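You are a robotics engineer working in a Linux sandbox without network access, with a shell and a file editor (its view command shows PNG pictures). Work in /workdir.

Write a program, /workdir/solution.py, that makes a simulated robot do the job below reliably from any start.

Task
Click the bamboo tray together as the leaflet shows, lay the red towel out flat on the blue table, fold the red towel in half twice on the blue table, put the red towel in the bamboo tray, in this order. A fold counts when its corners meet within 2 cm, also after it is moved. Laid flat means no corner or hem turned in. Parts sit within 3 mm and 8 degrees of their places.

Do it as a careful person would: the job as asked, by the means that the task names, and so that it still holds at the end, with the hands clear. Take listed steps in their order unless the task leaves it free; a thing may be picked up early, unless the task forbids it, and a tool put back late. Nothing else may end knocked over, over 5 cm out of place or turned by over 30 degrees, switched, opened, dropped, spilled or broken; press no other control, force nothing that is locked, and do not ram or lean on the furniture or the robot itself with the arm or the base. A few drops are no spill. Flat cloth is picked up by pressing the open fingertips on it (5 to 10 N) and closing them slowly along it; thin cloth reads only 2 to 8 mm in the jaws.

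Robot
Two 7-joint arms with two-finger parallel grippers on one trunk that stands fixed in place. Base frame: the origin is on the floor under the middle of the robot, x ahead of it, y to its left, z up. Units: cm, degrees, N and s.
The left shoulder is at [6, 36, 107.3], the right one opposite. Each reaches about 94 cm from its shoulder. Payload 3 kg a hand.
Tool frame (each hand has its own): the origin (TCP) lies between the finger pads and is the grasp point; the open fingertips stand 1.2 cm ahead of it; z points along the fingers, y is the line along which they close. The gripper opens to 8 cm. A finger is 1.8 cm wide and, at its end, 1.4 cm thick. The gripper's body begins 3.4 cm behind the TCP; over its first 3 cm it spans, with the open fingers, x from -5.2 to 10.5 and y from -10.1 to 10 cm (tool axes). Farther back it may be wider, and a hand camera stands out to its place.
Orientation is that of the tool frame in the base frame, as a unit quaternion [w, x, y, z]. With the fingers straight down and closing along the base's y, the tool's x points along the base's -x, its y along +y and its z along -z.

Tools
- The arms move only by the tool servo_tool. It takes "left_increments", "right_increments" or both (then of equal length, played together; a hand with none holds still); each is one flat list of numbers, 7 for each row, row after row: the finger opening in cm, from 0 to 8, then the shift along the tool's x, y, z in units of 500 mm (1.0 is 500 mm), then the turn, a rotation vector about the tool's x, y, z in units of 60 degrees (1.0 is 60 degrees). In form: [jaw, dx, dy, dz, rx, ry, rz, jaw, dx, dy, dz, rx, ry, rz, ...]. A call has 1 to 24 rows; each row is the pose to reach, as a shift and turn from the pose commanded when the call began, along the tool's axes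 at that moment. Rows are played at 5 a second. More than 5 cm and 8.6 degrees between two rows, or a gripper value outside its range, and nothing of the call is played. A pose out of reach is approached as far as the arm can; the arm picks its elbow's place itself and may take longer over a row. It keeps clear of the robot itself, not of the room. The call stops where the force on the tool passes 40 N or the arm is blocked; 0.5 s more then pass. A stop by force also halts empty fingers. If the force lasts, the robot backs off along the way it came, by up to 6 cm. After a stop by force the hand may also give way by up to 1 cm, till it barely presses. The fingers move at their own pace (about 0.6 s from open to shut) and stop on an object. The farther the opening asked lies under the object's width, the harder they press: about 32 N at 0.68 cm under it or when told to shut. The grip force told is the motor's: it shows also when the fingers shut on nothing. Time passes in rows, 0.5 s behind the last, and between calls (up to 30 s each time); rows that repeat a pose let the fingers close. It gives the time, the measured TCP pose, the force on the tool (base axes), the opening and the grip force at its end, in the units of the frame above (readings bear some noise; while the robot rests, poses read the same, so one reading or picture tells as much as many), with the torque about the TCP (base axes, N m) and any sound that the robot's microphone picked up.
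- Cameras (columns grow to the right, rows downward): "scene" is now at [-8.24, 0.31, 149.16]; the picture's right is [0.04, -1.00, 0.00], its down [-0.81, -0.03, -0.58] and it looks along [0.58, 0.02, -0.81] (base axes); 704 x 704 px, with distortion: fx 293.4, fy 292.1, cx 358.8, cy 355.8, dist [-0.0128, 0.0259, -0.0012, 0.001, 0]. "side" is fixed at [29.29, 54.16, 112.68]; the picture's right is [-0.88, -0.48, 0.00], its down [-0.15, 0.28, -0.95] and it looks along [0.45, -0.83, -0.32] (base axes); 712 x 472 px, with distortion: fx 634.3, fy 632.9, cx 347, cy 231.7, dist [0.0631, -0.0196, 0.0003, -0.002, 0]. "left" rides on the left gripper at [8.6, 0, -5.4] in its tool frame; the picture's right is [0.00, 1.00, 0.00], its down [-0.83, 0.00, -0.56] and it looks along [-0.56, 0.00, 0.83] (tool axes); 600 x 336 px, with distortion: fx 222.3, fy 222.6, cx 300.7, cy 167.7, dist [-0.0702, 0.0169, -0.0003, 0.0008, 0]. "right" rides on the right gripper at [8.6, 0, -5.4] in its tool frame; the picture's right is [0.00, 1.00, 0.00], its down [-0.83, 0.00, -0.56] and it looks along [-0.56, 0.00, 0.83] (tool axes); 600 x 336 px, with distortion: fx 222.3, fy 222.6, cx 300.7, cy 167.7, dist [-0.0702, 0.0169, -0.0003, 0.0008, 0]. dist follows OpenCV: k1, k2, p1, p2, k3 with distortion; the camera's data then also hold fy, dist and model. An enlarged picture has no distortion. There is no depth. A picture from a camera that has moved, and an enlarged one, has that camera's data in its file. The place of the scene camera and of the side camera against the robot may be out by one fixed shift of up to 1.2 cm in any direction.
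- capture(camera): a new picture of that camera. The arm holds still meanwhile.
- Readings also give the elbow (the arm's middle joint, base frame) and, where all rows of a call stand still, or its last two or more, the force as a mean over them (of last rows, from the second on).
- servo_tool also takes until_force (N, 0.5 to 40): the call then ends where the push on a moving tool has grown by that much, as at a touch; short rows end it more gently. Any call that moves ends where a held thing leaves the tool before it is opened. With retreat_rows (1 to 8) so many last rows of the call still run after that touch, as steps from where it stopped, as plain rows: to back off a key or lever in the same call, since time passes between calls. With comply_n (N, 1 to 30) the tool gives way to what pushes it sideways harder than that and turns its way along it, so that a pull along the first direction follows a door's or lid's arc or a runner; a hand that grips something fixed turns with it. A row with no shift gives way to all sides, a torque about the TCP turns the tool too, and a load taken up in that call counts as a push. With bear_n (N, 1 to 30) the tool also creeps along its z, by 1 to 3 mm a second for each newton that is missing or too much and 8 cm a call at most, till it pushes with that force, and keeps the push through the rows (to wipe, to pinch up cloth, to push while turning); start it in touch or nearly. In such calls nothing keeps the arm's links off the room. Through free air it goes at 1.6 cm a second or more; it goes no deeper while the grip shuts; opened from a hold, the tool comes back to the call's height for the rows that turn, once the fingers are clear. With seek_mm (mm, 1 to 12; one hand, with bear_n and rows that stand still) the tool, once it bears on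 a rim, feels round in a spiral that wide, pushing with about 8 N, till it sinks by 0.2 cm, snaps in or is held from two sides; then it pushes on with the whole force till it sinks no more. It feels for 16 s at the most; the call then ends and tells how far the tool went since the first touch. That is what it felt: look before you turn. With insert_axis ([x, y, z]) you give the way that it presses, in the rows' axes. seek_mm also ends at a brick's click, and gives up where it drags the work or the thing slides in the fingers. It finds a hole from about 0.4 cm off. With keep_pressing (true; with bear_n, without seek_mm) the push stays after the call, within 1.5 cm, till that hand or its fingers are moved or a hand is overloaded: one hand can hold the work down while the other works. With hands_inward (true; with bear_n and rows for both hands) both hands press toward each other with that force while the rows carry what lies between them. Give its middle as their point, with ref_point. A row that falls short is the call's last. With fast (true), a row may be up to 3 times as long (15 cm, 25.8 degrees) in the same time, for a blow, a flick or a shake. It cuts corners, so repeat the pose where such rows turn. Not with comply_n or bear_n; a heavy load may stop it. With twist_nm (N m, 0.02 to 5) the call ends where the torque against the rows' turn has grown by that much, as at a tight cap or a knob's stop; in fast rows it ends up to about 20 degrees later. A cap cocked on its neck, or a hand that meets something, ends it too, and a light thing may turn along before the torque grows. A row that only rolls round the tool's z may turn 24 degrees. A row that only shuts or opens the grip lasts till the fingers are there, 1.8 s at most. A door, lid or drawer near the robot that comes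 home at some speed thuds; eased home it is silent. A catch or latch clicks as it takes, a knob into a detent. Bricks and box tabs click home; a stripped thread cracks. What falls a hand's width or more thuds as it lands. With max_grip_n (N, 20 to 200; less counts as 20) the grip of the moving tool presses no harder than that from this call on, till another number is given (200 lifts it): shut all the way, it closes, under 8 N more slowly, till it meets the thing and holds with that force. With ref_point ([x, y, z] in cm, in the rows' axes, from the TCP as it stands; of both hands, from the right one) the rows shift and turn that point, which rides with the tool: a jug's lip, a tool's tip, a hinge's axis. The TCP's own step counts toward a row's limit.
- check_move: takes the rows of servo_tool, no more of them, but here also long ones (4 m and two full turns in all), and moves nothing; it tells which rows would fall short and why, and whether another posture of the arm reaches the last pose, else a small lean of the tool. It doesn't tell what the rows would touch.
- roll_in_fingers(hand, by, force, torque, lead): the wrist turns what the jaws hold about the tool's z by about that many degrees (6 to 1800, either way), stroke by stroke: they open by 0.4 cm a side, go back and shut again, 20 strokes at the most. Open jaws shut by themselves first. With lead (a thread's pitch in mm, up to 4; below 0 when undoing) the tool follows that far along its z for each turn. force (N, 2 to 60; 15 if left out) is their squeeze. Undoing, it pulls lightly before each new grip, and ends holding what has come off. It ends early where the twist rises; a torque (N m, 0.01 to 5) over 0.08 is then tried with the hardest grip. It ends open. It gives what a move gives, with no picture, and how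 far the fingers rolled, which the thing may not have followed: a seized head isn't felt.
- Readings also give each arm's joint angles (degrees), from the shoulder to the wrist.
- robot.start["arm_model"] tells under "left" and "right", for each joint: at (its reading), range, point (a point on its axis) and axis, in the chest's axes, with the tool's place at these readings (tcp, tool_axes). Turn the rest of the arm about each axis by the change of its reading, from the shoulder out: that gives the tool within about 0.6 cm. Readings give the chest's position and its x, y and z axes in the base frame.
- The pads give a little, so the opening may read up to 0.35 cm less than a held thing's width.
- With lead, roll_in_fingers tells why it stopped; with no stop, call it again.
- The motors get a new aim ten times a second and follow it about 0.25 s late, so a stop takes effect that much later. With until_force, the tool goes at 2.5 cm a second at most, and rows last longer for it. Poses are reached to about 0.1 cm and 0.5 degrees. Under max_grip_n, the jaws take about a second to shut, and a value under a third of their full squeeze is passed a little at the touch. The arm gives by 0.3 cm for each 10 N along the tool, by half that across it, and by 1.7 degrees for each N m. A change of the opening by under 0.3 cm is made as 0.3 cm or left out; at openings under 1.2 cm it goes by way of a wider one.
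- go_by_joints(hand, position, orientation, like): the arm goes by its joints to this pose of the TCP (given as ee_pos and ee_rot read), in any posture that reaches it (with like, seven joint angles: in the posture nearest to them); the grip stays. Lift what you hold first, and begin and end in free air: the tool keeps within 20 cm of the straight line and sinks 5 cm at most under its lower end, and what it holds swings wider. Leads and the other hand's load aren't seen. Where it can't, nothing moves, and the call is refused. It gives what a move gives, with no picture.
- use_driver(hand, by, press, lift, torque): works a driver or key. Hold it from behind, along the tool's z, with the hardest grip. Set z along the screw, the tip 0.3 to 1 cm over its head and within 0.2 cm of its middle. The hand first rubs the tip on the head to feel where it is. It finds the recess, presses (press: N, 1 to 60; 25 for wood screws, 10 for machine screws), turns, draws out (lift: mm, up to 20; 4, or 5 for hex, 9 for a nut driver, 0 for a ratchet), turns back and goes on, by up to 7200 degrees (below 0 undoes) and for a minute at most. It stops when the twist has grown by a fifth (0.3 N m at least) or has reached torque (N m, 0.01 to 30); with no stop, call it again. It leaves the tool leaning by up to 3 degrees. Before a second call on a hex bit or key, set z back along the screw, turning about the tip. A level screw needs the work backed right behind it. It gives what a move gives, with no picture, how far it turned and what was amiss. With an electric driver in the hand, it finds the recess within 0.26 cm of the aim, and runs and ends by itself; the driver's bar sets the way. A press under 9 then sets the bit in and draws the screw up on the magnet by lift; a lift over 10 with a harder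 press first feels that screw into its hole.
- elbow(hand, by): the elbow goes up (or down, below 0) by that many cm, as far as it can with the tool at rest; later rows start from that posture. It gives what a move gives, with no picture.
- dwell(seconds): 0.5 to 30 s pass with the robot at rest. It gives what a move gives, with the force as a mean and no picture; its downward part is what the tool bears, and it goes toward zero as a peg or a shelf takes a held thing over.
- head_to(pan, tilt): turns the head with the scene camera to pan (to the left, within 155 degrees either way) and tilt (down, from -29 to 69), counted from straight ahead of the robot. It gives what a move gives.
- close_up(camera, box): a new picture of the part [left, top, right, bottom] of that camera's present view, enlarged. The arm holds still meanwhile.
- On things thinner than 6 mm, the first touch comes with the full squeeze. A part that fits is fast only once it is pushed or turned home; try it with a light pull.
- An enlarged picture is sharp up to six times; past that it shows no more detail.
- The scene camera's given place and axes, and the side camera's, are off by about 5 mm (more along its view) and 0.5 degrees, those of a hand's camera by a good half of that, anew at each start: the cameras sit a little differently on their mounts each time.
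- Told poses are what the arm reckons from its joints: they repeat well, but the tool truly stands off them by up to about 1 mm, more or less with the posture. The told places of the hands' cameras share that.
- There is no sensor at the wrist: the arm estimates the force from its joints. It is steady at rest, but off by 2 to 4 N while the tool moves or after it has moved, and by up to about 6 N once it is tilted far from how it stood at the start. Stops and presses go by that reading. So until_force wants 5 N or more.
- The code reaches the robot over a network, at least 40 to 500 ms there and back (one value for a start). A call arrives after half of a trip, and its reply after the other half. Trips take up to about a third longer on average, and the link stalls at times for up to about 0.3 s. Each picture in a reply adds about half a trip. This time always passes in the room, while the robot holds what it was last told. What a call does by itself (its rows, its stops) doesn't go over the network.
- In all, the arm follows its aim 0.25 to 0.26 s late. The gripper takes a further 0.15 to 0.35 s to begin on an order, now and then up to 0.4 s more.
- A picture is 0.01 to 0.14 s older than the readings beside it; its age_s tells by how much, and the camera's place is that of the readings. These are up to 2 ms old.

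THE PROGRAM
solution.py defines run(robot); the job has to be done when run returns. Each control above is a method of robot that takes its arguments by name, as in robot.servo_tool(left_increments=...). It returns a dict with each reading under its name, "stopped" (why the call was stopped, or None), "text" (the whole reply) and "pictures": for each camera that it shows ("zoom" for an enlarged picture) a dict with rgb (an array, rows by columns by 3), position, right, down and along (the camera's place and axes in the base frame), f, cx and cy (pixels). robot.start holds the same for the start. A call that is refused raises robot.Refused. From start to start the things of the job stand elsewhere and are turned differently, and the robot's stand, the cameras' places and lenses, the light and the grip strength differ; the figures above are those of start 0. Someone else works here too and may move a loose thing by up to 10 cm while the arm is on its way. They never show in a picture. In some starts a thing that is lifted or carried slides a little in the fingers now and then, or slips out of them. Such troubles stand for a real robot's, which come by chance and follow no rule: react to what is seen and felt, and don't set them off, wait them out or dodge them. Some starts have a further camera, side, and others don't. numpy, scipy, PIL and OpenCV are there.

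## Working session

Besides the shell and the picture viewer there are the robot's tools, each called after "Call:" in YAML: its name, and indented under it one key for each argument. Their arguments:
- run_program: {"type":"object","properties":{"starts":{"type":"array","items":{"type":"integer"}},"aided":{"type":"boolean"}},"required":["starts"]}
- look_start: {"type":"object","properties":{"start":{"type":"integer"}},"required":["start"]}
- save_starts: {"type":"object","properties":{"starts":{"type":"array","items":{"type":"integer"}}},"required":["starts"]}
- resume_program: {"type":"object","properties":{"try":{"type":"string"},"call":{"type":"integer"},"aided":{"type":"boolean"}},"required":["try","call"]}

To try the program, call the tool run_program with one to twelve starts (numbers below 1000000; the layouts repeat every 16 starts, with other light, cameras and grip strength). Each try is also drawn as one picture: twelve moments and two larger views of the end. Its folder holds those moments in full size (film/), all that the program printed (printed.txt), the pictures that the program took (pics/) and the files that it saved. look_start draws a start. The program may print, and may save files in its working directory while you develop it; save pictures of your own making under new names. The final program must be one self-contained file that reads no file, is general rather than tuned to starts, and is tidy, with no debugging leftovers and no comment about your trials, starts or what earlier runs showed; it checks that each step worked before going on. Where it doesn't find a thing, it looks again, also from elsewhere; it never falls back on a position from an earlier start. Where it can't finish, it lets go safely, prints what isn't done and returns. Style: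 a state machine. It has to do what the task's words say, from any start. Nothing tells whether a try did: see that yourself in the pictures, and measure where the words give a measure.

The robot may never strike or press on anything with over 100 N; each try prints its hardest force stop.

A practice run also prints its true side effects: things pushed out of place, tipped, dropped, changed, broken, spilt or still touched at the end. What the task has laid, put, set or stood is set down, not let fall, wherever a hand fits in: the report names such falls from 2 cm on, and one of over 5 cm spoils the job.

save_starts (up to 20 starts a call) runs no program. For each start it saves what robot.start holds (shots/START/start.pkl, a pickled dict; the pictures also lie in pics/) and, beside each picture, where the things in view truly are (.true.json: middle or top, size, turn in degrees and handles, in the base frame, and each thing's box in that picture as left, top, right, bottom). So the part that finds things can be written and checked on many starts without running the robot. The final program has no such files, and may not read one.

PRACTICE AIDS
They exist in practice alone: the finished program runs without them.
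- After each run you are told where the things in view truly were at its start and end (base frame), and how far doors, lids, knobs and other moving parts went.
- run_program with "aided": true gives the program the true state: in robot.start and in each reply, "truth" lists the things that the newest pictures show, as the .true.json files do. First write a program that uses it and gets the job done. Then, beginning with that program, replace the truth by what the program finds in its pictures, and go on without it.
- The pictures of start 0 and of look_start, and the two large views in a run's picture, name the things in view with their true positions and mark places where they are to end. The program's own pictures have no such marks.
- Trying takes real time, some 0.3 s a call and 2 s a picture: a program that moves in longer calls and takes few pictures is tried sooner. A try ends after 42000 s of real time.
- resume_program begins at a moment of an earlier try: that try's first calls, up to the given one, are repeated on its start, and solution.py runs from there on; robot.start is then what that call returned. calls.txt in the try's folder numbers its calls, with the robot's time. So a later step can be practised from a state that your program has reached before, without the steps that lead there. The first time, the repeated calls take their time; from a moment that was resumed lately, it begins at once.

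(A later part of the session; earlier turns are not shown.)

```bash
cd /workdir; cat src/i_towel.py
```

```text
# ---------------------------------------------------------------- the towel

LENGTH, WIDTH = 49.9, 35.4      # of the towel
LOW = TOP + 0.7                 # fingertips just above flat cloth
PINCH = 4.5                     # opening of the fingers for a pinch
MARGIN = 2.6                    # a fold leaves the towel about this far from the table's edge
OVERHANG = 1.9                  # so much cloth beyond the table's edge lets a finger get under it
BESIDE = 2.3                    # how far from the ends of that cloth the hands take it
OUTWARD, ALONG = (0, 180), (180, 180)
ACROSS = list(itertools.product((90, 270), repeat=2))
NEAR, RIGHT, FAR, LEFT = range(4)       # the sides of the towel's outline
ANY_WAY = [ACROSS[0], ALONG, OUTWARD, (0, 0)]


class Hold(collections.namedtuple("Hold", "middle way span headings lean")):
    """Both hands on the towel: the middle between their fingertips, the bearing and the distance from the
    right hand to the left, their cameras' headings counted from that bearing, and how their wrists lean."""

    def pose(self, hand):
        return tips_at(self.middle + SIDE[hand] * self.span / 2 * toward(self.way),
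                       self.way + self.headings[HANDS.index(hand)], self.lean)

    def poses(self):
        return {hand: self.pose(hand) for hand in HANDS}

    def strain(self):
        return sum(strain(hand, self.pose(hand)) for hand in HANDS)

    def at(self, x=None, y=None, z=None, **changes):
        middle = [old if new is None else new for old, new in zip(self.middle, (x, y, z))]
        return self._replace(middle=np.array(middle), **changes)

    def __repr__(s): return "Hold(%s way %.0f span %.1f %s lean %s)" % (s.middle, s.way, s.span, s.headings, s.lean[:2])  #DEV
    def towards(self, other, count=4):
        """Holds that lead evenly to another one."""
        return [Hold(*(np.add(a, np.subtract(b, a) * k / count) for a, b in zip(self, other)))
                for k in range(1, count + 1)]


def easiest(hold):
    """A hold on the table that leans about the fingers' closing line, no more than the reach asks for."""
    side = toward(hold.way + hold.headings[0])
    return min((hold.at(z=LOW + abs(lean) / 65, lean=lean * side) for lean in (0, 8, -8, 15, -15, 21, -21)),
               key=lambda option: option.strain() + np.linalg.norm(option.lean) / 100)


class Laundry(Workplace):
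    """The states that lay the towel flat, fold it and put it in the tray."""

    towel = None                # its outline at the last look
    folds = 0
    depths = None               # of the folded towel's sides, measured while all of it lay on the table
    tugs = 0                    # how often it was smoothed since it was laid down
    trailing = None             # the side of its outline that trailed when it was laid down
    rounds = 0                  # how often in a row it was lifted by such a side

    @property
    def middle(self):
        """Where, along the table, both hands reach the towel best."""
        return 0.73 * self.front - 21

    def see_towel(self, height=TOP):
        self.arms.park(jaw=PINCH)
        view = self.eyes.scene((self.front - 8, self.front + 58), (self.middle - 48, self.middle + 58))
        self.towel = Outline(view, self, height)
        log("  towel", view.n, self.towel.area / LENGTH / WIDTH, self.towel.sides, self.towel.flaws, self.towel.dent)  #DEV
        log("   seen", self.towel.corners[:, :2].ravel(), "true", *true_towel(view))  #DEV
        return self.towel

    def holds_cloth(self, hand):
        return self.arms.jaw[hand] == 0 and self.arms.width(hand) >= 0.1

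    def as_held(self, hold):
        """A hold with the places that the fingertips have now."""
        left, right = (tips(self.arms.pose(hand)) for hand in HANDS)
        return hold.at(*(left + right) / 2, way=wrap(bearing(left - right), hold.way), span=np.linalg.norm(left - right))

    def lead(self, *holds, step=3.0, **options):
        """Carry the towel through holds; a wad that gives in the fingers is no slip while they still hold cloth."""
        paths = {hand: [hold.pose(hand) for hold in holds] for hand in HANDS}
        try:
            arrived = self.arms.follow(paths, step, **options)
        except Trouble:
            log("  gave", [self.arms.width(h) for h in HANDS])  #DEV
            arrived = all(map(self.holds_cloth, HANDS)) and self.arms.follow(paths, step, **options)
        if any(self.arms.jaw[hand] == 0 and not self.holds_cloth(hand) for hand in HANDS):
            raise Trouble("the towel has slipped out of the fingers")
        if not arrived and "until_force" not in options:
            raise Trouble("the hands do not get through with the towel")

    def come_down(self, goals):
        """Lower hands to the cloth, slowly enough to stop at anything in their way."""
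        self.arms.follow({hand: [goal] for hand, goal in goals.items()}, step=1.5, until_force=18)
        if any(self.arms.pose(hand)[2, 3] > goal[2, 3] + 1 for hand, goal in goals.items()):
            raise Trouble("the fingers do not get down to the towel")

    def pinch(self, goals, slack=None):
        """Press open fingertips on the cloth, push it together by the slack, and shut them."""
        arms, centre = self.arms, self.towel.cloth.mean(0)
        arms.travel({hand: raised(goal, 7) for hand, goal in goals.items()}, jaw=PINCH)
        for force, least in ((8, 0.15), (10, 0.15), (10, 0.1)):
            self.come_down(goals)
            pushed = {hand: shift(*(slack[hand] if slack else ())) @ arms.pose(hand) for hand in goals}
            arms.play({hand: [(PINCH, arms.pose(hand))] * 3 + [(opening, pushed[hand]) for opening in (PINCH, 2.5, 0, 0)]
                       for hand in goals}, bear_n=force)
            if max(map(arms.width, goals)) > 0.7:
                log("  still open", [arms.width(h) for h in goals])  #DEV
                arms.play({hand: [(0, arms.pose(hand))] * 4 for hand in goals}, bear_n=force)
            log("  pinch", [(h, tips(arms.pose(h)), arms.width(h)) for h in goals])  #DEV
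            goals = {hand: shift(*1.7 * toward(bearing(centre - tips(goal)))) @ goal
                     for hand, goal in goals.items() if arms.width(hand) < least}
            if not goals:
                return
            arms.grip(goals, PINCH)
            arms.follow({hand: [raised(goal, 2)] for hand, goal in goals.items()})
        raise Trouble("the towel does not come up in the fingers")

    def let_go(self, hands, way):
        """Open a little and stroke the pinched ridge out along the way the cloth was drawn."""
        self.arms.grip(hands, V.wipe)
        self.arms.follow({hand: [shift(*(4 * way + 0.5 * Z)) @ self.arms.pose(hand)] for hand in hands}, step=1.5)
        self.arms.rise(hands, 12)

    def tug(self, hold, goal):
        """Press the fingertips on the cloth and slide it along with them."""
        arms = self.arms
        arms.travel(hold.at(z=TOP + 6).poses(), jaw=1.3)
        self.come_down(hold.at(z=hold.middle[2] - 0.25).poses())
        steps = int(np.clip(max(apart(hold.pose(hand), goal.pose(hand)) @ [0.7, 0.15] for hand in HANDS) + 3, 4, 18))
        holds = [hold] * 5 + hold.towards(goal, steps) + [goal]
        arms.play({hand: [(1.3, raised(step.pose(hand), arms.pose(hand)[2, 3] - hold.pose(hand)[2, 3])) for step in holds]
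                   for hand in HANDS}, bear_n=V.press)
        log("  tugged", [(tips(arms.pose(h)), arms.force(h)) for h in HANDS])  #DEV
        arms.rise(HANDS, 8)

    def draw_towel_aside(self):
        """Draw the towel to the left by its left edge, to bare what lies under it."""
        cloth = self.see_towel().cloth
        strip = cloth[(np.abs(cloth[:, 0] - np.median(cloth[:, 0])) < 3) & on_table(self.table, cloth, 1)]
        if strip[:, 1].min() > self.table[1, 3] + 20 or strip[:, 1].max() > self.table[1, 3] + 62:
            raise Trouble(f"the {self.kind} is not in sight")
        goal = tips_at((strip[:, 0].mean(), strip[:, 1].max() - 3.5, LOW), 180)
        self.pinch({"left": goal})
        with contextlib.suppress(Trouble):
            self.arms.move("left", shift(0, 3, 0.6) @ goal, step=1)
        self.arms.move("left", shift(0, 11, 0.6) @ goal, shift(0, 12, 0) @ goal, step=2.5)
        self.let_go(["left"], Y)
        return self.find_parts

    def bring_tray(self, y):
        """Slide the tray near the table's front, lengthwise, unless it stands there; tells whether it did."""
        self.arms.park()
        self.follow_tray()
        goal = shift(self.front + 14.5, y, TOP) @ turn(Z, wrap(90, bearing(self.tray[:3, 0]), 180))
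        there = np.all(apart(self.tray, goal) < [2, 4])
        log("  tray", spot(self.tray), bearing(self.tray[:3, 0]), "goal", spot(goal), there)  #DEV
        if not there:
            self.slide_tray(goal)
        return there

    def clear_table(self):
        """Move the tray to the right, out of the towel's way."""
        self.bring_tray(max(self.table[1, 3] - TABLE_SIZE[1] / 2 + 18, self.middle - 56))
        V.begin(self)  #DEV
        return self.judge_towel

    def worst_corner(self):
        return self.towel.flaws[self.bare(self.towel.corners, 1.5)].max(initial=0)

    def lies_open(self):
        """Whether all four corners show, with no more than wrinkles between them."""
        towel = self.towel
        sides = np.roll(towel.sides, towel.first) - [LENGTH, WIDTH] * 2
        return np.all((sides < 2.5) & (sides > -6)) and self.worst_corner() < 9.5 and towel.area > 0.9 * LENGTH * WIDTH

    def lies_folded(self):
        """Whether the outline is that of the folds made so far."""
        size, sides = np.array([LENGTH / 2, WIDTH / self.folds]), self.towel.sides.reshape(2, 2).max(0)
        return np.all(np.abs(sides - size) < 3.3) and 0.8 < self.towel.area / size.prod() < 1.25

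    def front_edge(self):
        """Both ends of the folded towel's front edge; once over the table's edge, they are reckoned from the back."""
        front, back = (np.array([self.towel.square_corner(k) for k in corners]) for corners in ((0, 1), (3, 2)))
        if self.depths is None:
            self.depths = back[:, 0] - front[:, 0]
        elif front[:, 0].min() < self.front + 0.5:
            front[:, 0] = back[:, 0] - self.depths
        return front

    def judge_towel(self):
        """Go on from how the towel lies."""
        self.see_towel()
        if self.folds and self.lies_folded():
            log("  front edge", *self.front_edge(), "depth", self.depths, "front", self.front)  #DEV
            if any(abs(self.front - OVERHANG - end[0]) > 0.7 for end in self.front_edge()):
                return self.draw_to_edge
            return self.fold_again if self.folds == 1 else self.stow
        self.folds = 0
        if not self.lies_open():
            return self.spread
        if not self.bare(self.towel.rim, 0.6).all() or self.effort(self.crease_hold()) > 2.5:
            return self.drag
        slack = max(slack for slack, _ in self.lines())
        log("  slack", np.array([slack for slack, _ in self.lines()]), self.tugs)  #DEV
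        if slack < 0.7 + 0.1 * self.tugs and self.towel.dent < 1.8 and self.worst_corner() < 6.5:
            return self.fold
        return self.smooth if self.tugs < 4 else self.spread

    def effort(self, hold):
        """Zero for a hold that the arms reach with ease and with room round the hands."""
        room = min(gap(hand_shape(PINCH), pose, self.obstacles()) for pose in hold.poses().values())
        return 4 * hold.strain() + 4 * max(0, 1.5 - room) + (abs(hold.way - 90) / 105) ** 6

    def holds_at(self, points, choices):
        """The ways to share two points of the cloth between the hands, each with its cost."""
        usable = self.towel.cloth[self.bare(self.towel.cloth, 3)]
        if not len(usable):
            raise Trouble("the towel does not lie on the table")
        near = [point if self.bare(point, 1.5) else usable[np.linalg.norm(usable - point, axis=1).argmin()]
                for point in points]
        for (left, right), headings in itertools.product((near, near[::-1]), choices):
            hold = easiest(Hold((left + right) / 2, wrap(bearing(left - right), 90), np.linalg.norm(left - right),
                                headings, 0 * X))
            turned = sum(abs(wrap(hold.way + heading - 180)) for heading in headings) / 360
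            yield self.effort(hold) + turned + np.linalg.norm(np.subtract(near, points)) / 2, hold

    def cheapest(self, options):
        """Of options (cost, holds in turn, ...), the cheapest whose holds the arms can reach; None if none is."""
        for option in sorted(options, key=lambda item: item[0])[:8]:
            cost, holds = option[:2]
            paths = {hand: self.arms.route(hand, raised(holds[0].pose(hand), 7), TOP + 16) + [hold.pose(hand) for hold in holds]
                     for hand in HANDS}
            log("   option", cost, holds[0])  #DEV
            if self.arms.can_follow(paths):
                return option

    def corner_points(self, side, along, across):
        """Points just inside both corners of a side."""
        a, b = self.towel.corners[[side, (side + 1) % 4]]
        edge = unit(b - a)
        return [a + along * edge + across * np.cross(Z, edge), b - along * edge + across * np.cross(Z, edge)]

    def lines(self):
        """Lines along and across the open towel: how much is lost in wrinkles, and two points near the ends."""
        towel = self.towel
        for k, size in enumerate((LENGTH, WIDTH)):
            a, b, c, d = np.roll(towel.corners, -towel.first - k, 0)
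            for share in (2.5 / (LENGTH + WIDTH - size), 0.5, 1 - 2.5 / (LENGTH + WIDTH - size)):
                start, way = a + (d - a) * share, unit(b + (c - b) * share - a - (d - a) * share)
                along = (towel.cloth - start)[np.abs((towel.cloth - start) @ np.cross(Z, way)) < 0.6] @ way
                yield size - np.ptp(along), [start + (along.min() + 2.2) * way, start + (along.max() - 2.2) * way]

    def smooth(self):
        """Pull the wrinkles out of the line that has most of them."""
        most = max(slack for slack, _ in self.lines())
        option = self.cheapest([(cost - 2 * slack, [hold, hold.at(span=hold.span + slack + 0.8)])
                                for slack, points in self.lines() if slack > max(0.4, most / 2)
                                for cost, hold in self.holds_at(points, ANY_WAY)])
        if option is None:
            return self.spread
        self.tugs += 1
        self.tug(*option[1])
        return self.judge_towel

    def drag(self):
        """Draw the open towel, by a side that leads, toward where it is folded."""
        towel, options = self.towel, []
        middle, edges = towel.corners.mean(0), np.roll(towel.corners, -1, 0) - towel.corners
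        wanted = [self.front + 20.5, np.clip(middle[1], self.middle - 1, self.middle + 9), TOP] - middle
        swing = wrap(90 - bearing(edges[towel.first] - edges[towel.first + 2]), 0, 180)
        for side, edge in enumerate(map(unit, edges)):
            ahead = max(0, wanted @ np.cross(edge, Z))
            way = ahead * np.cross(edge, Z) + np.clip(wanted @ edge, -ahead - 2, ahead + 2) * edge
            for cost, hold in self.holds_at(self.corner_points(side, 2.5, 2.2), ANY_WAY):
                goal = hold.at(*carry(shift(*(middle + way)) @ turn(Z, swing), hold.middle - middle), way=hold.way + swing)
                goal = easiest(goal.at(span=hold.span + 0.5))
                options.append((cost + self.effort(goal) + np.linalg.norm(wanted - way) - ahead / 5, [hold, goal]))
        option = self.cheapest(options)
        if option is None:
            return self.spread
        self.tug(*option[1])
        return self.judge_towel

    def aloft(self, hold):
        return hold.at(self.front + 20, self.middle + 5, TOP + 39, way=90, lean=-15 * X)

    def wanted_sides(self):
        """Corners that have trailed are true ones; where lifting by them leads no further, a side across them is next."""
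        if self.trailing is None:
            return [FAR] if self.towel.area > 0.8 * LENGTH * WIDTH else [LEFT, RIGHT]
        if self.rounds == 0 or self.rounds < 3 and self.towel.sides[self.trailing] > 42:
            return [self.trailing]
        return [LEFT, RIGHT]

    def corner_hold(self):
        """The best hold for lifting the towel and its side: a wanted one, long, within reach and with clean corners."""
        towel, options = self.towel, []
        for side, length in enumerate(towel.sides):
            flaws = np.minimum(towel.flaws[[side, (side + 1) % 4]], 15).sum()
            merit = 7 * (side in self.wanted_sides()) + length / 4 - flaws / V.flaws
            for cost, hold in self.holds_at(self.corner_points(side, 3.2, 1.2), ACROSS):
                wide = hold.at(span=max(hold.span, 28))
                holds = [wide, *wide.at(z=TOP + 12).towards(self.aloft(wide))]
                narrow = hold.span < 23 and towel.area > 0.4 * LENGTH * WIDTH
                options.append((cost - merit + 6 * narrow + sum(step.strain() for step in holds), holds, hold, side))
        return (self.cheapest(options) or min(options, key=lambda item: item[0]))[2:]

    def take_corners(self, hold):
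        """Pinch two corners; where they lie too close for both hands, one is drawn away first."""
        if hold.span > 27:
            self.pinch(hold.poses(), {hand: -SIDE[hand] * PINCH / 2 * toward(hold.way) for hand in HANDS})
            return self.as_held(hold)
        first, second = sorted(HANDS, key=lambda hand: hold.pose(hand)[0, 3])
        wide = hold.at(*(hold.middle + SIDE[first] * (28 - hold.span) / 2 * toward(hold.way)), span=28)
        self.pinch({first: hold.pose(first)})
        with contextlib.suppress(Trouble):
            self.arms.rise([first], 3, step=1.5)
        self.arms.move(first, raised(wide.pose(first), 3), step=2.5)
        self.pinch({second: hold.pose(second)})
        return self.as_held(hold)

    def hem_height(self, hold):
        """How high above the table the lifted towel ends."""
        x, y, _ = hold.middle
        view = self.eyes.scene((x - 6, x + 50), (y - 34, y + 34))
        points = grid([x], np.arange(y - 26, y + 26, 0.5), np.arange(TOP, TOP + 26, 0.5))
        red = points[sample(view.colour("towel"), view.project(points)) > 0.5]
        log("  hem", view.n, np.sort(red[:, 2])[30:31] - TOP, *true_towel(view))  #DEV
        return np.sort(red[:, 2])[30] - TOP if len(red) > 30 else 26

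    def lay_toward_robot(self, high):
        """Let the hem touch down at the back while the hands are already on their way to the front."""
        x = min(self.front + 42, 82)
        far = high.at(x, z=TOP + 52, lean=-55 * X)
        self.lead(far, rest=5)
        touch = far.at(z=far.middle[2] - self.hem_height(far) + 1, lean=-45 * X)
        low = high.at(self.front + 4.5, z=LOW + 0.6, lean=0 * X)
        self.lead(touch, touch.at(x - 19, z=touch.middle[2] - 13, lean=-22 * X), low, step=2.5)
        return low

    def lay_over_edge(self, high):
        """Hang the towel in front of the table and draw it up over the edge, which combs it flat."""
        x = self.front
        near = high.at(x - 5, lean=0 * X)
        low = high.at(x + 36.5, z=LOW + 0.9, lean=-18 * X)
        self.lead(near, rest=4)
        self.lead(near.at(z=TOP + 26), near.at(x + 8, z=TOP + 20), low.at(x + 30, z=TOP + 8), low, step=2.5)
        return low

    def spread(self):
        """Lift the towel by two corners, draw them apart, and lay it down with the held edge leading."""
        arms = self.arms
        if self.towel.area < 0.4 * LENGTH * WIDTH:
            arms.travel({"left": looking_at(self.towel.cloth.mean(0), 38, 180, 22)})
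            self.towel = Outline(self.eyes.hand("left"), self, TOP + 0.8)
            log("  from above", self.towel.corners[:, :2].ravel(), self.towel.flaws)  #DEV
            arms.park()
        hold, side = self.corner_hold()
        log("  hold", hold, "side", side, "wanted", self.wanted_sides(), self.rounds)  #DEV
        last = side == FAR and self.wanted_sides() == [FAR]
        self.rounds, self.trailing, self.tugs = (self.rounds + 1) * (side == self.trailing), None, 0
        hold = self.take_corners(hold)
        hold = hold.at(z=TOP + 12, span=hold.span - 1)
        high = self.aloft(hold)
        self.lead(hold, *hold.towards(high))
        self.lead(high.at(span=LENGTH - 3), step=0.3, until_force=5)
        high = high.at(span=self.as_held(high).span - 0.5)
        log("  stretched", high.span, arms.width("left"), arms.width("right"), last)  #DEV
        last = last and high.span > 32
        low = self.lay_over_edge(high) if last else self.lay_toward_robot(high)
        low = low.at(z=low.middle[2] - 0.6)
        self.lead(low)
        V.peek(self, "left")  #DEV
        arms.grip(HANDS, 3.0)
        self.lead(low.at(span=low.span + 8), low.at(span=low.span + 8, z=TOP + 12), step=1.5)
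        self.trailing = NEAR if last else FAR
        return self.judge_towel

    def crease_hold(self):
        """The hold at both ends of the flat towel's short middle line."""
        towel, first = self.towel, self.towel.first
        ends = [(towel.corners[k] + towel.corners[(k + 1) % 4]) / 2 for k in (first, first + 2)]
        right, left = sorted(ends, key=lambda end: end @ toward(20))
        middle, way = (left + right) / 2, unit(left - right)
        along = (towel.cloth - middle)[np.abs((towel.cloth - middle) @ np.cross(Z, way)) < 1] @ way
        middle += (along.min() + along.max()) / 2 * way + (LOW + 0.25 - TOP) * Z
        return Hold(middle, bearing(way), np.ptp(along) - 5, ALONG, -19 * way)

    def fold(self):
        """Lift the towel by its short middle line till both halves hang, and lay them down sideways."""
        hold = self.crease_hold()
        bow = (hold.middle - self.towel.corners.mean(0)) @ toward(hold.way)
        log("  crease", hold, "bow", bow)  #DEV
        self.pinch(hold.poses())
        V.peek(self)  #DEV
        hold = self.as_held(hold).at(z=TOP + 26.5)
        high = hold.at(self.front + MARGIN + WIDTH / 2 + max(bow, 0) / 2, self.middle + 19, way=0, lean=-16 * X - 14 * Y)
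        low = high.at(y=self.middle - 10.5, z=LOW + 0.25, lean=-21 * X + 7 * Y)
        self.lead(hold)
        self.lead(*hold.towards(high))
        self.lead(*high.towards(low), low.at(y=self.middle - 12.5))
        V.peek(self, "left")  #DEV
        self.let_go(HANDS, -Y)
        self.folds, self.depths, self.trailing = 1, None, None
        return self.judge_towel

    def draw_to_edge(self):
        """Slide the folded towel till its front edge stands out over the table's."""
        left, right = self.front_edge()
        way, middle = bearing(left - right), (left + right) / 2
        inset = 4.6 if middle[0] > self.front - OVERHANG else self.depths.mean() - 4.6
        hold = easiest(Hold(middle + inset * toward(way - 90), way, np.linalg.norm(left - right) - 5, OUTWARD, 0 * X))
        self.tug(hold, hold.at(self.front - OVERHANG + inset, way=90))
        return self.judge_towel

    def scoop(self):
        """Get a finger of each hand under the cloth that overhangs the table, and shut the other down on it."""
        arms, (left, right), wide = self.arms, self.front_edge(), 6.5
        room = ramp(self.front, 30.5, 35)       # close to the robot's body the hands stand steeper and dip less
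        lean = 37 + 8 * room

        def under(x, z, opening=wide):
            lower = np.array([self.front + x, (left + right)[1] / 2, TOP + z])
            return Hold(lower + turn(Y, -lean)[:3, 0] * opening / 2, 90, (left - right)[1] - 2 * BESIDE, OUTWARD, -lean * X)

        arms.travel(under(-4, 14).at(lean=0 * X).poses(), jaw=wide)
        arms.follow({hand: [pose] for hand, pose in under(-4, 10).poses().items()})
        for hand, like in zip(HANDS, ([25, 0, 12, 160, -120, 30, 63], [8, 20, 40, 140, -103, 45, 46])):
            arms.repose(hand, under(-4, 10).pose(hand), like)
        self.lead(under(-4, -1.2 - 2.3 * room), under(-2.5, -2.3 - 1.2 * room), under(-0.6, -2.8 - 0.7 * room),
                  under(-0.45, 0.1), under(0.1, 0.6), step=1.5)
        openings = [*np.arange(wide - 0.8, 1.25, -0.8), 0, 0, 0]
        arms.play({hand: [(now, under(0.1, 0.6, before).pose(hand)) for before, now in zip([wide] + openings, openings)]
                   for hand in HANDS})
        log("  clamped", [(arms.width(h), arms.force(h)) for h in HANDS], tips(arms.pose("left")))  #DEV
        V.peek(self, "left")  #DEV
        if min(map(arms.width, HANDS)) < 0.1 + 0.08 * self.folds:
            arms.grip(HANDS, 2.0)
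            self.lead(under(-3, 3.5, 2.0), step=1.5)
            self.withdraw(under(-3, 3.5, 2.0))
            raise Trouble("not all layers of the towel are in the fingers")
        hold = under(0, 5, 0)
        self.lead(hold)
        return hold

    def withdraw(self, hold):
        """Raise the open hands from the table's edge and set them upright."""
        self.lead(hold.at(z=TOP + 10), hold.at(self.front + 10, z=TOP + 18, lean=0 * X), step=4)

    def fold_again(self):
        """Lift the towel by its front edge, lay it down with the back edge in front, and fold the one onto the other."""
        x = self.front
        taken = x + 0.1 - self.front_edge()[0][0]
        free = WIDTH - taken
        hold = self.scoop()
        up = hold.at(x - 4.5, z=TOP + free + 2.5, lean=0 * X)
        self.lead(up.at(x + 3, lean=-10 * X))
        self.lead(up, step=1.5, rest=3)
        out = hold.at(x + MARGIN + free - V.loss, z=TOP + 14, lean=-10 * X)
        self.lead(up.at(z=TOP + free - 5), up.at(x + 6, z=TOP + free - 8), out, step=2.5)
        for _ in range(3):
            view = self.eyes.scene((x - 8, x + 30), (out.middle[1] - 22, out.middle[1] + 22))
            left, right = map(Outline(view, self).square_corner, (0, 1))
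            log("  out", view.n, taken, tips(self.arms.pose("left")), "tail", left, right, *true_towel(view))  #DEV
            short = x + MARGIN - min(left[0], right[0])
            if short < 1.6:
                break
            out = out.at(out.middle[0] + short)
            self.lead(out, step=1.5)
        way = bearing(left - right)
        if abs(way - 90) > 12 or abs(short) > 4 or abs(np.linalg.norm(left - right) - LENGTH / 2) > 3:
            raise Trouble("the towel does not trail straight from the hands")
        edge, back = left - (hold.span / 2 + BESIDE - 0.45) * toward(way), toward(way - 90)

        def over(along, z, lean):
            return hold.at(*(edge + along * back + z * Z), way=way, lean=-lean * back)

        end = taken + V.back
        self.lead(over(WIDTH / 2, 14.5, 18), over(end + 3, 4.8, 38), over(end, 1.9, 38), step=2.5)
        V.peek(self, "left")  #DEV
        self.arms.grip(HANDS, 1.3)
        self.lead(over(end - 4, 4.5, 38), step=1.5)
        self.withdraw(over(end - 4, 4.5, 38))
        self.folds, self.depths = 2, None
        return self.judge_towel

    def stow(self):
        """Bring the tray up, take the folded towel by its open edges and lay it in."""
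        if not self.bring_tray(np.mean(self.front_edge(), 0)[1] - 32.5):
            return self.judge_towel
        hold, (x, y, _) = self.scoop(), spot(self.tray)
        high = hold.at(self.front + 4, z=TOP + 25, lean=-15 * X)
        way = wrap(bearing(self.tray[:3, 0]), 90, 180)

        def over(along, z):
            return high.at(*(np.array([x, y, TOP + z]) + along * toward(way - 90)), way=way)

        self.lead(high, over(8.5, 25), rest=4)
        self.lead(over(8.5, 17.5), over(-5.2, 3.3), step=2)
        V.peek(self, "left")  #DEV
        self.arms.grip(HANDS, 1.6)
        self.lead(over(-7.6, 3.6), over(-8.2, 14), step=1.5)
        return self.check_stowed

    def check_stowed(self):
        """See that the towel lies folded within the tray's walls."""
        towel = self.see_towel(TOP + RIM)
        within = in_tray(self.tray, towel.cloth, -2).mean()
        log("  within", within)  #DEV
        V.finish(self)  #DEV
        if within > 0.95 and 0.75 < towel.area / (LENGTH * WIDTH / 4) < 1.45:
            return None
        return self.clear_table if within < 0.1 else self.give_up

    def put_towel_down(self):
        """Take an empty hand away, lower cloth that is still held onto the table, and let go of it."""
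        arms = self.arms
        holding = [hand for hand in HANDS if self.holds_cloth(hand)]
        arms.follow({hand: [raised(arms.pose(hand), 0 if hand in holding else 8)] for hand in HANDS}, step=2)
        if not holding:
            return
        arms.park([hand for hand in HANDS if hand not in holding])
        now, y = np.mean([tips(arms.pose(hand)) for hand in holding], 0), self.middle + 5 + 8 * sum(map(SIDE.get, holding))

        def upright(*points):
            """Paths that bring the middle of the hands' hold through points."""
            return {hand: [motion(np.r_[(tips(pose) - now) * [1, 1, 0] + point, -slant(pose)]) @ shift(*-tips(pose)) @ pose
                           for point in points] for hand in holding for pose in [arms.pose(hand)]}

        high = now[2] > TOP + 8
        down = upright([self.front + 18, y, TOP + 2] if high else [*now[:2], TOP + 2])
        if high:
            arms.follow(upright([*now[:2], max(now[2], TOP + 26)], [self.front + 24, y, TOP + 42], [self.front + 18, y, TOP + 14]), step=3)
        arms.follow(down, step=1.5, until_force=12)
        arms.grip(holding, PINCH)
        arms.rise(holding, 12)
```

```bash
cd /workdir/dev; python3 sumc.py 024 246 247 248 249 250 251 253 255
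```

```text
##### 246 L6 1.60 asm 0
 298.9 slips 0 troubles 0
  <36:0.24 20 19 13 22> 
  SPREAD side 0 p0.22 p0.25 span 31.2 hem  <40:0.62 32 40 31 25> 
  SPREAD side 0 p0.32 p0.4 span 29.6 hem  <43:0.58 36 36 24 29> 
  SPREAD side 0 p0.58/0.18 span 28.4 hem  <46:0.66 33 37 33 27> 
  SPREAD side 2 p0.22 p0.83 span 27.5 hem 3.5 <49:0.72 34 36 35 36> 
  SPREAD side 1 p0.22 p0.25 span 39.3 hem 24.5 <52:0.96 45 35 48 33> DRAG <53:1.01 49 35 49 35> 
  FOLD p0.22/0.25 <56:0.51 25 35 25 34> g2.4 DRAW_TO_EDGE <57:0.51 24 35 24 34> g2.4 FOLD_AGAIN c0.25/0.32 <61:0.28 23 19 25 19> g3.5 DRAW_TO_EDGE <62:0.27 22 18 25 19> g3.5 STOW <66:0.27 22 18 25 19> g3.5 STOW c0.43/0.5 CHECK_STOWED CAPPED END 4981
##### 247 L7 1.60 asm 0
 327.6 slips 0 troubles 0
  <38:0.24 20 18 14 22> 
  SPREAD side 3 p0.77 p0.18 span 36.4 hem  <42:0.66 39 34 44 13> 
  SPREAD side 2 p0.21/0.29 span 32.9 <44:0.90 45 36 40 35> 
  SPREAD side 0 p0.0/0.35 p0.18 span 36.1 hem 23.5 <47:0.91 45 36 42 35> 
  SPREAD side 3 p0.3/0.26 span 26.8 hem 13.5 <50:0.82 35 38 35 38> 
  SPREAD side 2 p0.51/0.27 span 25.7 hem 5.5 <53:0.65 32 32 35 29> 
  SPREAD side 2 p0.4/0.45 span 25.5 hem 5. <56:0.72 34 34 34 35> 
  SPREAD side 1 p0.18/0.26 TROUBLE the hands do not get through with the towel 
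  RECOVER CLEAR_TABLE <58:0.68 34 30 33 35> 
  SPREAD side 1 p0.18 p0.24 span 41.6 hem 23. CAPPED END 4872
##### 248 L8 2.60 asm 0
 383.8 slips 0 troubles 1
  <48:0.67 43 21 47 34> 
  SPREAD side 2 p0.27/0.68 span 44.1 hem 21.5 TROUBLE the hands do not get through with the towel 
  RECOVER CLEAR_TABLE <52:0.63 50 18 42 30> g3.4 
  SPREAD side 0 p0.27/0.87 span 41.1 hem 22. <55:0.65 46 20 42 29> g4.2 
  SPREAD side 2 p0.27/0.15 span 31.0 hem 17. <58:0.76 47 32 42 28> 
  SPREAD side 1 p0.3 p0.0 p0.0 p0.27 span 27.2 hem 8.5 <61:0.46 33 36 25 25> 
  SPREAD side 0 p0.53 p0.0 p0.0 p0.0 TROUBLE the towel does not come up in the fingers 
  RECOVER CLEAR_TABLE <63:0.49 27 37 26 24> 
  SPREAD side 1 p0.57 p0.0 p0.34 span 26.2 hem 21.5 <66:0.50 30 29 37 22> 
  SPREAD side 2 p0.23/0.19 span 43.0 <68:0.98 47 34 46 34> 
  SPREAD side 0 p1.25/0.3 span 36.4 hem 24.5 CAPPED END 5486
##### 249 L9 1.60 asm 0
 253.4 slips 0 troubles 0
  <36:0.24 20 18 14 22> 
  SPREAD side 0 p0.38 p0.19 span 33.1 hem  <40:0.63 35 39 24 30> 
  SPREAD side 0 p0.38/0.72 span 26.8 hem  <43:0.62 32 38 26 31> 
  SPREAD side 0 p0.42 p0.0 p0.84 span 26.6 hem  <46:0.59 31 34 27 31> 
  SPREAD side 1 p0.23/0.23 TROUBLE the hands do not get through with the towel 
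  RECOVER CLEAR_TABLE <48:0.57 31 31 28 30> 
  SPREAD side 1 p0.23 p0.0 p0.72 gave [0.0, 0.23] TROUBLE the towel has slipped out of the fingers 
  RECOVER CLEAR_TABLE <50:0.16 15 16 11 16> g4.5 
  SPREAD side 3 p1.18 p0.0 p0.0 p0.0 TROUBLE the towel does not come up in the fingers 
  RECOVER CLEAR_TABLE <53:0.25 20 26 15 16> g7.8 
  SPREAD side 3 p0.84 p0.0 p0.0 p0.0 TROUBLE the towel does not come up in the fingers 
  RECOVER CLEAR_TABLE TROUBLE the towel is not in sight 
  RECOVER CLEAR_TABLE TROUBLE the towel is not in sight 
  RECOVER CLEAR_TABLE TROUBLE the towel is not in sight 
  RECOVER CLEAR_TABLE TROUBLE the towel is not in sight 
  RECOVER CLEAR_TABLE TROUBLE the towel is not in sight 
  RECOVER CLEAR_TABLE END 4851
##### 250 L10 1.60 asm 0
 275.1 slips 0 troubles 0
  <34:0.24 20 21 17 16> 
  SPREAD side 1 p0.76 p0.43 span 31.3 hem 20.5 <38:0.58 41 27 44 17> 
  SPREAD side 2 p0.56/0.41 span 35.8 <40:0.91 46 34 43 36> 
  SPREAD side 0 p1.24/0.25 span 34.7 hem 25.5 <43:0.89 43 35 43 36> 
  SPREAD side 2 p0.16/0.49 span 34.1 <45:0.92 49 35 41 35> 
  SPREAD side 1 p0.25/0.25 TROUBLE the hands do not get through with the towel 
  RECOVER CLEAR_TABLE <47:0.92 48 33 41 35> 
  SPREAD side 2 p0.29/0.22 span 32.4 <49:0.88 48 35 38 36> 
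  SPREAD side 0 p0.61/0.31 span 39.1 hem  <52:0.95 47 35 42 35> 
  SPREAD side 0 p0.34/0.31 span 35.8 hem 25.5 <55:0.93 45 34 42 35> 
  SPREAD side 2 p0.18/0.23 span 32.2 <57:0.89 46 36 40 34> 
  SPREAD END 4412
##### 251 L11 1.60 asm 0
 296.8 slips 0 troubles 0
  <38:0.24 20 20 17 16> 
  SPREAD side 0 p0.73 p0.24 span 33.2 hem  <42:0.60 36 38 24 28> 
  SPREAD side 1 p0.24/0.8 span 28.3 hem 16.5 <45:0.69 38 31 40 28> 
  SPREAD side 2 p0.21/0.66 gave [0.21, 0.0] TROUBLE the towel has slipped out of the fingers 
  RECOVER CLEAR_TABLE <47:0.27 24 31 11 20> g4.5 
  SPREAD side 1 p0.38 p0.32 span 26.8 hem 7. <51:0.73 34 40 29 32> 
  SPREAD side 0 p0.56/0.59 span 24.0 hem 14. <54:0.66 32 40 21 35> 
  SPREAD side 0 p0.84 p0.21 span 27.4 hem 20.5 <57:0.60 32 42 23 29> 
  SPREAD side 0 p0.24 p0.24 span 27.8 hem 9.5 <60:0.73 32 39 32 30> 
  SPREAD side 2 p0.66 p0.0 p0.0 p0.24 span 25.8 hem 6.5 CAPPED END 5126
##### 253 L13 1.60 asm 0
 283.4 slips 0 troubles 0
  <36:0.24 20 18 14 21> 
  SPREAD side 0 p0.22 p0.67 span 29.1 hem  <40:0.62 35 36 27 32> 
  SPREAD side 0 p1.18/0.25 span 26.8 hem 25.5 <43:0.66 33 39 25 34> 
  SPREAD side 0 p0.81 p0.53 span 28.4 hem  <46:0.73 32 40 35 31> 
  SPREAD side 2 p0.25/0.28 span 24.8 hem 2. <49:0.55 32 29 34 28> 
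  SPREAD side 2 p0.28/0.22 span 24.7 hem 1.5 <52:0.66 31 37 34 30> 
  SPREAD side 3 p0.76 p0.25 TROUBLE the towel has slipped out of the fingers 
  RECOVER CLEAR_TABLE <54:0.26 10 21 23 32> 
  SPREAD side 3 p0.45 p0.0 p0.67 gave [0.0, 0.22] TROUBLE the towel has slipped out of the fingers 
  RECOVER CLEAR_TABLE <57:0.24 28 21 11 21> 
  SPREAD side 1 p0.25 p0.0 p0.0 p0.0 TROUBLE the towel does not come up in the fingers 
  RECOVER CAPPED END 4875
##### 255 L15 1.60 asm 0
 319.6 slips 0 troubles 0
  <36:0.24 19 21 17 16> 
  SPREAD side 0 p0.26 p0.21 span 31.1 hem  <40:0.69 33 38 35 28> 
  SPREAD side 2 p0.52/0.23 span 22.8 hem 2. <43:0.56 31 28 34 29> 
  SPREAD side 2 p0.25/0.24 span 24.7 hem 3. <46:0.68 35 33 34 33> 
  SPREAD side 0 p0.24/0.25 span 26.7 hem 15.5 <49:0.71 34 31 34 35> 
  SPREAD side 2 p0.16/0.24 span 23.6 hem 3. <52:0.67 31 35 33 32> 
  SPREAD side 1 p0.2/0.65 span 32.8 hem 19.5 <55:0.68 40 31 45 25> 
  SPREAD side 2 p0.24/0.38 span 35.8 <57:0.88 42 35 42 34> 
  SPREAD side 2 p0.24/0.21 span 32.1 hem 16. <60:0.75 38 31 43 27> 
  SPREAD side 2 p0.25/0.33 span 32.4 CAPPED END 5009
```

```bash
cd /workdir; cat src/e_arms.py src/z_job.py; cat dev/devtools.py; cat dev/show.py
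```

```text
# ---------------------------------------------------------------- arms

def hand_at(point, heading, lean=0.0):
    """Fingers down, the camera on the side of the heading; with lean the wrist moves to that side."""
    return shift(*point) @ turn(Z, heading) @ turn(X, 180) @ turn(Y, -lean)


def tips_at(point, heading, lean=np.zeros(3)):
    """The fingertips at a point; lean is a level vector, in degrees, along which the wrist leans over."""
    return motion(np.r_[point, np.cross(Z, lean)]) @ hand_at(TIP * Z, heading)


def tips(pose):
    return carry(pose, TIP * Z)


def raised(pose, height):
    return shift(0, 0, height) @ pose


def shoulder(hand):
    return np.array([6.0, 36.0 * SIDE[hand], 107.3])


def slant(pose):
    """The rotation vector that tips a tool from straight down to its direction."""
    axis = np.cross(-Z, pose[:3, 2])
    return unit(axis + 1e-9 * X) * np.degrees(np.arccos(np.clip(-pose[2, 2], -1, 1)))


def winding(hand, pose):
    """How far the wrist is wound outward from the camera facing its shoulder; about -120 to 210 is in reach."""
    upright = motion(np.r_[0, 0, 0, -slant(pose)]) @ pose
    return wrap(-SIDE[hand] * (bearing(upright[:3, 0]) - bearing(shoulder(hand) - spot(pose))), 45)


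def strain(hand, pose):
    """Zero for a pose that the arm reaches with ease, about 1 at its limits."""
    stretch = np.linalg.norm(carry(pose, -21 * Z) - shoulder(hand))
    return (max(0, stretch - 72, 31 - stretch) / 5) ** 2 + max(0, (abs(winding(hand, pose) - 45) - 120) / 35) ** 2


def fingers(opening):
    inner = opening / 2
    return [Prism([(-1.05, side * y, z) for y, z in ((inner, TIP), (inner + 1.4, TIP), (inner + 2.6, -3.4), (inner, -3.4))],
                  2.1 * X) for side in (1, -1)]


def hand_shape(opening):
    return Shape([box((-5.2, 5.2), (-10.1, 10.1), (-10, -3.4)), box((5, 10.5), (-2.5, 2.5), (-10, -3.4)),
                  box((-5.5, 5.5), (-5.5, 5.5), (-28, -10)), *fingers(opening)], pitch=0.8)


def gap(shape, pose, others):
    """The least distance from a shape to other things (shape, pose); below zero where they overlap."""
    least = np.inf
    for other, other_pose in others:
        between = inverse(other_pose) @ pose
        least = min(least, other.distance(carry(between, shape.points)).min(),
                    shape.distance(carry(inverse(between), other.points)).min())
    return least


class Arms:
    """Moves the hands through poses of the base frame."""

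    def __init__(self, robot):
        self.robot, self.reading = robot, robot.start
        self.jaw = dict.fromkeys(HANDS, 8.0)
        self.clicks = 0             # how often something was heard to click home

    def pose(self, hand):
        pose = shift(*self.reading[hand + "_ee_pos"])
        pose[:3, :3] = Rotation.from_quat(np.roll(self.reading[hand + "_ee_rot"], -1)).as_matrix()
        return pose

    def width(self, hand):
        return self.reading[hand + "_gripper_width"]

    def force(self, hand):
        return np.array(self.reading[hand + "_wrist_force"])

    def increments(self, plan):
        return {hand + "_increments": [float(value) for jaw, pose in rows
                                       for value in (jaw, *difference(self.pose(hand), pose) / np.repeat([50, 60], 3))]
                for hand, rows in plan.items()}

    def play(self, plan, **options):
        """One call of rows (opening, pose) for each hand in the plan; tells whether it ran to its end."""
        self.reading = self.robot.servo_tool(**self.increments(plan), **options)
        self.jaw.update({hand: rows[-1][0] for hand, rows in plan.items()})
        self.clicks += bool(re.search("heard:.*(snap|click)", self.reading["text"]))
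        note(self, plan, options)  #DEV
        if "left the tool" in (self.reading["stopped"] or ""):
            raise Trouble("what the hand held has slipped out of it")
        return not self.reading["stopped"]

    def follow(self, paths, step=4.5, jaw=None, rest=0, **options):
        """Lead hands through their lists of poses, all together; tells whether they arrived."""
        self.jaw.update({hand: jaw for hand in paths if jaw is not None})
        limits = np.array([step, 20.0 if step > 5 else 8.0])
        if step > 5:
            options["fast"] = True
        waypoints = list(zip(*paths.values()))
        while waypoints:
            now, rows = [self.pose(hand) for hand in paths], []
            for goals in waypoints:
                count = max(1, *(int(np.ceil((apart(a, b) / limits).max() - 0.05)) for a, b in zip(now, goals)))
                rows += [[a @ motion(difference(a, b) * (k + 1) / count) for a, b in zip(now, goals)]
                         for k in range(count)]
                now = goals
            rows += rows[-1:] * rest if len(rows) + rest <= 24 else []
            rows, waypoints = rows[:24], rows[24:]
            plan = {hand: [(self.jaw[hand], row[k]) for row in rows] for k, hand in enumerate(paths)}
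            if not self.play(plan, **options):
                return False
            slack = [6, 20] if waypoints else [0.8, 3]
            if any(np.any(apart(self.pose(hand), plan[hand][-1][1]) > slack) for hand in paths):
                return False
        return True

    def can_follow(self, paths):
        """Whether the robot reckons that the hands get through their poses; nothing moves."""
        plan = {hand: [(self.jaw[hand], pose) for pose in poses] for hand, poses in paths.items()}
        try:
            text = self.robot.check_move(**self.increments(plan))["text"]
            if "fall short" in text: log("    check", text[:330])  #DEV
            return "fall short" not in text
        except self.robot.Refused as refusal:
            log("    check refused", refusal)  #DEV
            return False

    def move(self, hand, *poses, **options):
        return self.follow({hand: poses}, **options)

    def rise(self, hands, height, **options):
        return self.follow({hand: [raised(self.pose(hand), height)] for hand in hands}, **options)

    def grip(self, hands, opening, **options):
        self.play({hand: [(opening, self.pose(hand))] for hand in hands}, **options)

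    def route(self, hand, goal, height):
        """Poses up to a height, across with the wrist unwinding the way it can, and down to the goal."""
        start = self.pose(hand)
        a, b = (np.r_[spot(pose)[:2], max(height, pose[2, 3]), slant(pose), winding(hand, pose)] for pose in (start, goal))
        poses = []
        for share in np.linspace(0, 1, 4):
            state = a + (b - a) * share
            heading = bearing(shoulder(hand) - state[:3]) - SIDE[hand] * state[6]
            poses.append(motion(state[:6]) @ hand_at((0, 0, 0), heading))
        return poses + [goal]

    def travel(self, goals, height=TOP + 16, step=9.0, jaw=None):
        """Bring hands to poses in free air, changing an arm's posture if it falls short."""
        if not self.follow({hand: self.route(hand, goal, height) for hand, goal in goals.items()}, step, jaw, rest=1):
            if self.reading["stopped"]:
                raise Trouble("a hand was stopped on its way: " + self.reading["stopped"])
        for hand, goal in goals.items():
            if np.any(apart(self.pose(hand), goal) > [0.8, 3]) and not self.move(hand, goal):
                self.rise([hand], max(0, height + 6 - self.pose(hand)[2, 3]))
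                self.repose(hand, raised(goal, max(0, height + 6 - goal[2, 3])))
                if not self.move(hand, goal):
                    raise Trouble(f"the {hand} hand does not reach its goal")

    def repose(self, hand, goal, like=None):
        """Go to a pose by the joints, which frees an arm from an awkward posture."""
        w_last = Rotation.from_matrix(goal[:3, :3]).as_quat()
        try:
            self.reading = self.robot.go_by_joints(hand=hand, position=spot(goal).tolist(),
                                                   orientation=np.roll(w_last, 1).tolist(), **({"like": like} if like else {}))
            note(self, {}, "joints")  #DEV
        except self.robot.Refused as refusal:
            raise Trouble(f"the {hand} arm finds no posture: {refusal}")

    def park(self, hands=HANDS, jaw=None):
        """Take hands out to the sides, clear of the table and of the scene camera's view."""
        goals = {hand: hand_at((35, 50 * SIDE[hand], 108), 180) for hand in hands}
        away = {hand: goal for hand, goal in goals.items() if np.any(apart(self.pose(hand), goal) > [1, 3])}
        if away:
            self.travel(away, TOP + 22, jaw=jaw)
        for hand, goal in goals.items():
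            easy = np.array([27, -42, 0, 155, 0, 67, 26]) * [SIDE[hand], 1, 1, 1, 1, 1, SIDE[hand]]
            if SIDE[hand] * self.reading[hand + "_elbow"][1] < 27 or np.abs(self.reading[hand + "_joint angles"] - easy).max() > 60:
                log("  elbow", hand, self.reading[hand + "_elbow"], self.reading[hand + "_joint angles"])  #DEV
                self.repose(hand, goal, easy.tolist())


# ---------------------------------------------------------------- the job

ATTEMPTS = 9                    # how often one step is tried


class Job(Assembly, Laundry):
    """The state machine: each state is a method that gives the next state, or None at the end."""

    calibrated = False

    def carry_on(self):
        """Go on with the first step that is not done yet."""
        if not self.calibrated:
            return self.look_round
        if len(self.seated) < len(SITES):
            return self.find_parts
        return self.clear_table

    def recover(self):
        """Put down what the hands hold and take them out of the way."""
        if len(self.seated) == len(SITES):
            self.put_towel_down()
        else:
            self.put_part_down()
            if self.loose and self.loose[0][0] == self.kind and self.arms.pose("right")[2, 3] < TOP + 30:
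                return self.find_again
        self.arms.park(jaw=8.0)
        return self.carry_on

    def give_up(self):
        """Say what is left to do, and leave the work in a safe state."""
        steps = [f"click in the {kind}" for k, (kind, _) in enumerate(SITES) if k not in self.seated]
        steps += ["lay the towel flat", "fold it", "fold it again", "put it in the tray"][self.folds + bool(self.folds):]
        print("Not done: " + ", ".join(steps) + ".")
        try:
            self.recover()
            self.arms.park()
        except (Trouble, self.arms.robot.Refused) as trouble:
            print(f"The hands could not be taken clear: {trouble}")

    def work(self):
        state, visits = self.carry_on, collections.Counter()
        while state:
            key = state.__name__, len(self.seated)
            visits[key] += state not in (self.carry_on, self.judge_towel, self.smooth)
            if state not in (self.carry_on, self.judge_towel): log("==", *key)  #DEV
            if V.over(self): return  #DEV
            if visits[key] > ATTEMPTS:
                return self.give_up()
            try:
                state = state()
            except (Trouble, self.arms.robot.Refused) as trouble:
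                print(f"{state.__name__}: {trouble}")
                log("TROUBLE", trouble)  #DEV
                state = self.recover


def run(robot):
    Job(robot).work()
import builtins, pickle, os, traceback
np.set_printoptions(precision=2,suppress=True,linewidth=220)
LOGT=[0]
def log(*a):
    with open('log.txt','a') as f: builtins.print('%6.1f'%LOGT[0],*['%.2f'%x if isinstance(x,(float,np.floating)) else x for x in a],file=f)
def extra(r): return [l[:110] for l in r['text'].split('\n') if l and not l.startswith(('stops so far','left_','right_','t:','chest','head','left j','right j','truth'))]
def note(arms,plan,options):
    r=arms.reading; LOGT[0]=r['t']; e=extra(r)
    bad=[(h,apart(arms.pose(h),rows[-1][1])) for h,rows in plan.items() if np.any(apart(arms.pose(h),rows[-1][1])>[.8,3])]
    expected=isinstance(options,dict) and ('until_force' in options or 'seek_mm' in options or 'bear_n' in options)
    if expected: e=[l for l in e if 'heard' in l or 'short' in l or 'left the' in l]; bad=[]
    if e or bad or options=='joints':
        log('     !',options,e,bad,[(h,r[h+'_ee_pos'],np.round(r[h+'_joint angles']).astype(int).tolist()) for h in (plan or HANDS)] if bad or options=='joints' else '')
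TRUTH={}; NPIC=[0]
def keep(eyes,camera,view,r):
    LOGT[0]=eyes.arms.reading['t']; NPIC[0]+=1
    z=dict(r['pictures']['zoom']); z['rgb']=cv2.imencode('.jpg',z['rgb'],[1,95])[1]
    view.n=NPIC[0]; view.truth=r.get('truth',[])
    with open('views.pkl','ab') as f: pickle.dump(dict(n=NPIC[0],t=LOGT[0],camera=camera,pic=z,error=eyes.error[camera],tint=view.tint,truth=view.truth,pose={h:eyes.arms.pose(h) for h in HANDS},width={h:eyes.arms.width(h) for h in HANDS}),f)
DEVNAMES={'board':'back board','block':'name block','rail':'black side rail','tray':'bamboo tray'}
def versus(view,kind,pose):
    sh=TRAY if kind=='tray' else SHAPES[kind]; c=carry(pose,(sh.low+sh.high)/2+[0,0,.38*(kind=='tray')])
    ts=[t for t in view.truth if t['name']==DEVNAMES[kind] and 'centre' in t]
    if not ts: return ''
    t=min(ts,key=lambda t:np.linalg.norm(t['centre']-c))
    return 'err %s yaw %.1f tilt %s/%.1f'%(pose[:3,:3].T@(c-t['centre']),wrap(bearing(pose[:,0])-t['yaw']-90*(kind in('rail','tray')),0,180),t['tilt'],np.degrees(np.arccos(np.clip(pose[2,2],-1,1))))
def true_towel(view):
    for t in view.truth:
        if t['name']=='red towel':
            C=np.array(t['own_corners']); g=[round(float(np.linalg.norm(C[i]-C[j])),1) for i in range(4) for j in range(i)]
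            return C.ravel().round(1).tolist(),t['top_z'],t['lies_open'],*(['GAPS',g] if min(g)<5 else [])
    return ()
class V:
    press=10; wipe=1.6; flaws=15; loss=7.2; back=1.6; peeks=True
    @staticmethod
    def peek(job,hand=None):
        if not V.peeks: return
        if hand: view=job.eyes.take(hand,(170,110,430,336))
        else: view=job.eyes.take('scene',(130,80,570,520))
        log('   peek',view.n,[tips(job.arms.pose(h)) for h in HANDS],*true_towel(view))
    @staticmethod
    def finish(job):
        x,y,_=spot(job.tray); view=job.eyes.scene((x-22,x+22),(y-22,y+22)); log('FINAL',view.n,spot(job.tray),*true_towel(view))
    t0=None; cap=400
    @staticmethod
    def begin(job):
        if V.t0 is None: V.t0=LOGT[0]; log('CLOTH begins')
    @staticmethod
    def over(job):
        if V.t0 is not None and LOGT[0]>V.t0+V.cap: log('CAPPED'); return True
"""show.py start|runfolder n1 n2 ... [-w width] [-c cols]"""
from lib import *
a=sys.argv[1:]; w=500;c=3
if '-w' in a: k=a.index('-w'); w=int(a[k+1]); del a[k:k+2]
if '-c' in a: k=a.index('-c'); c=int(a[k+1]); del a[k:k+2]
ims=[]
for x in a:
    if ':' in x:
        s,x=x.split(':'); R=records('/workdir/runs/'+s if '_' in s else lastrun(s)); tag=s
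    for n in x.split(','):
        r=R[int(n)]; im=bright(cv2.imdecode(r['pic']['rgb'],1)[...,::-1],.7).copy(); cv2.putText(im,f'{tag}:{n} t={r["t"]:.0f}',(4,18),0,.6,(0,255,255),2); ims.append(im)
mont(ims,'/workdir/dev/m.png',c,w)
```

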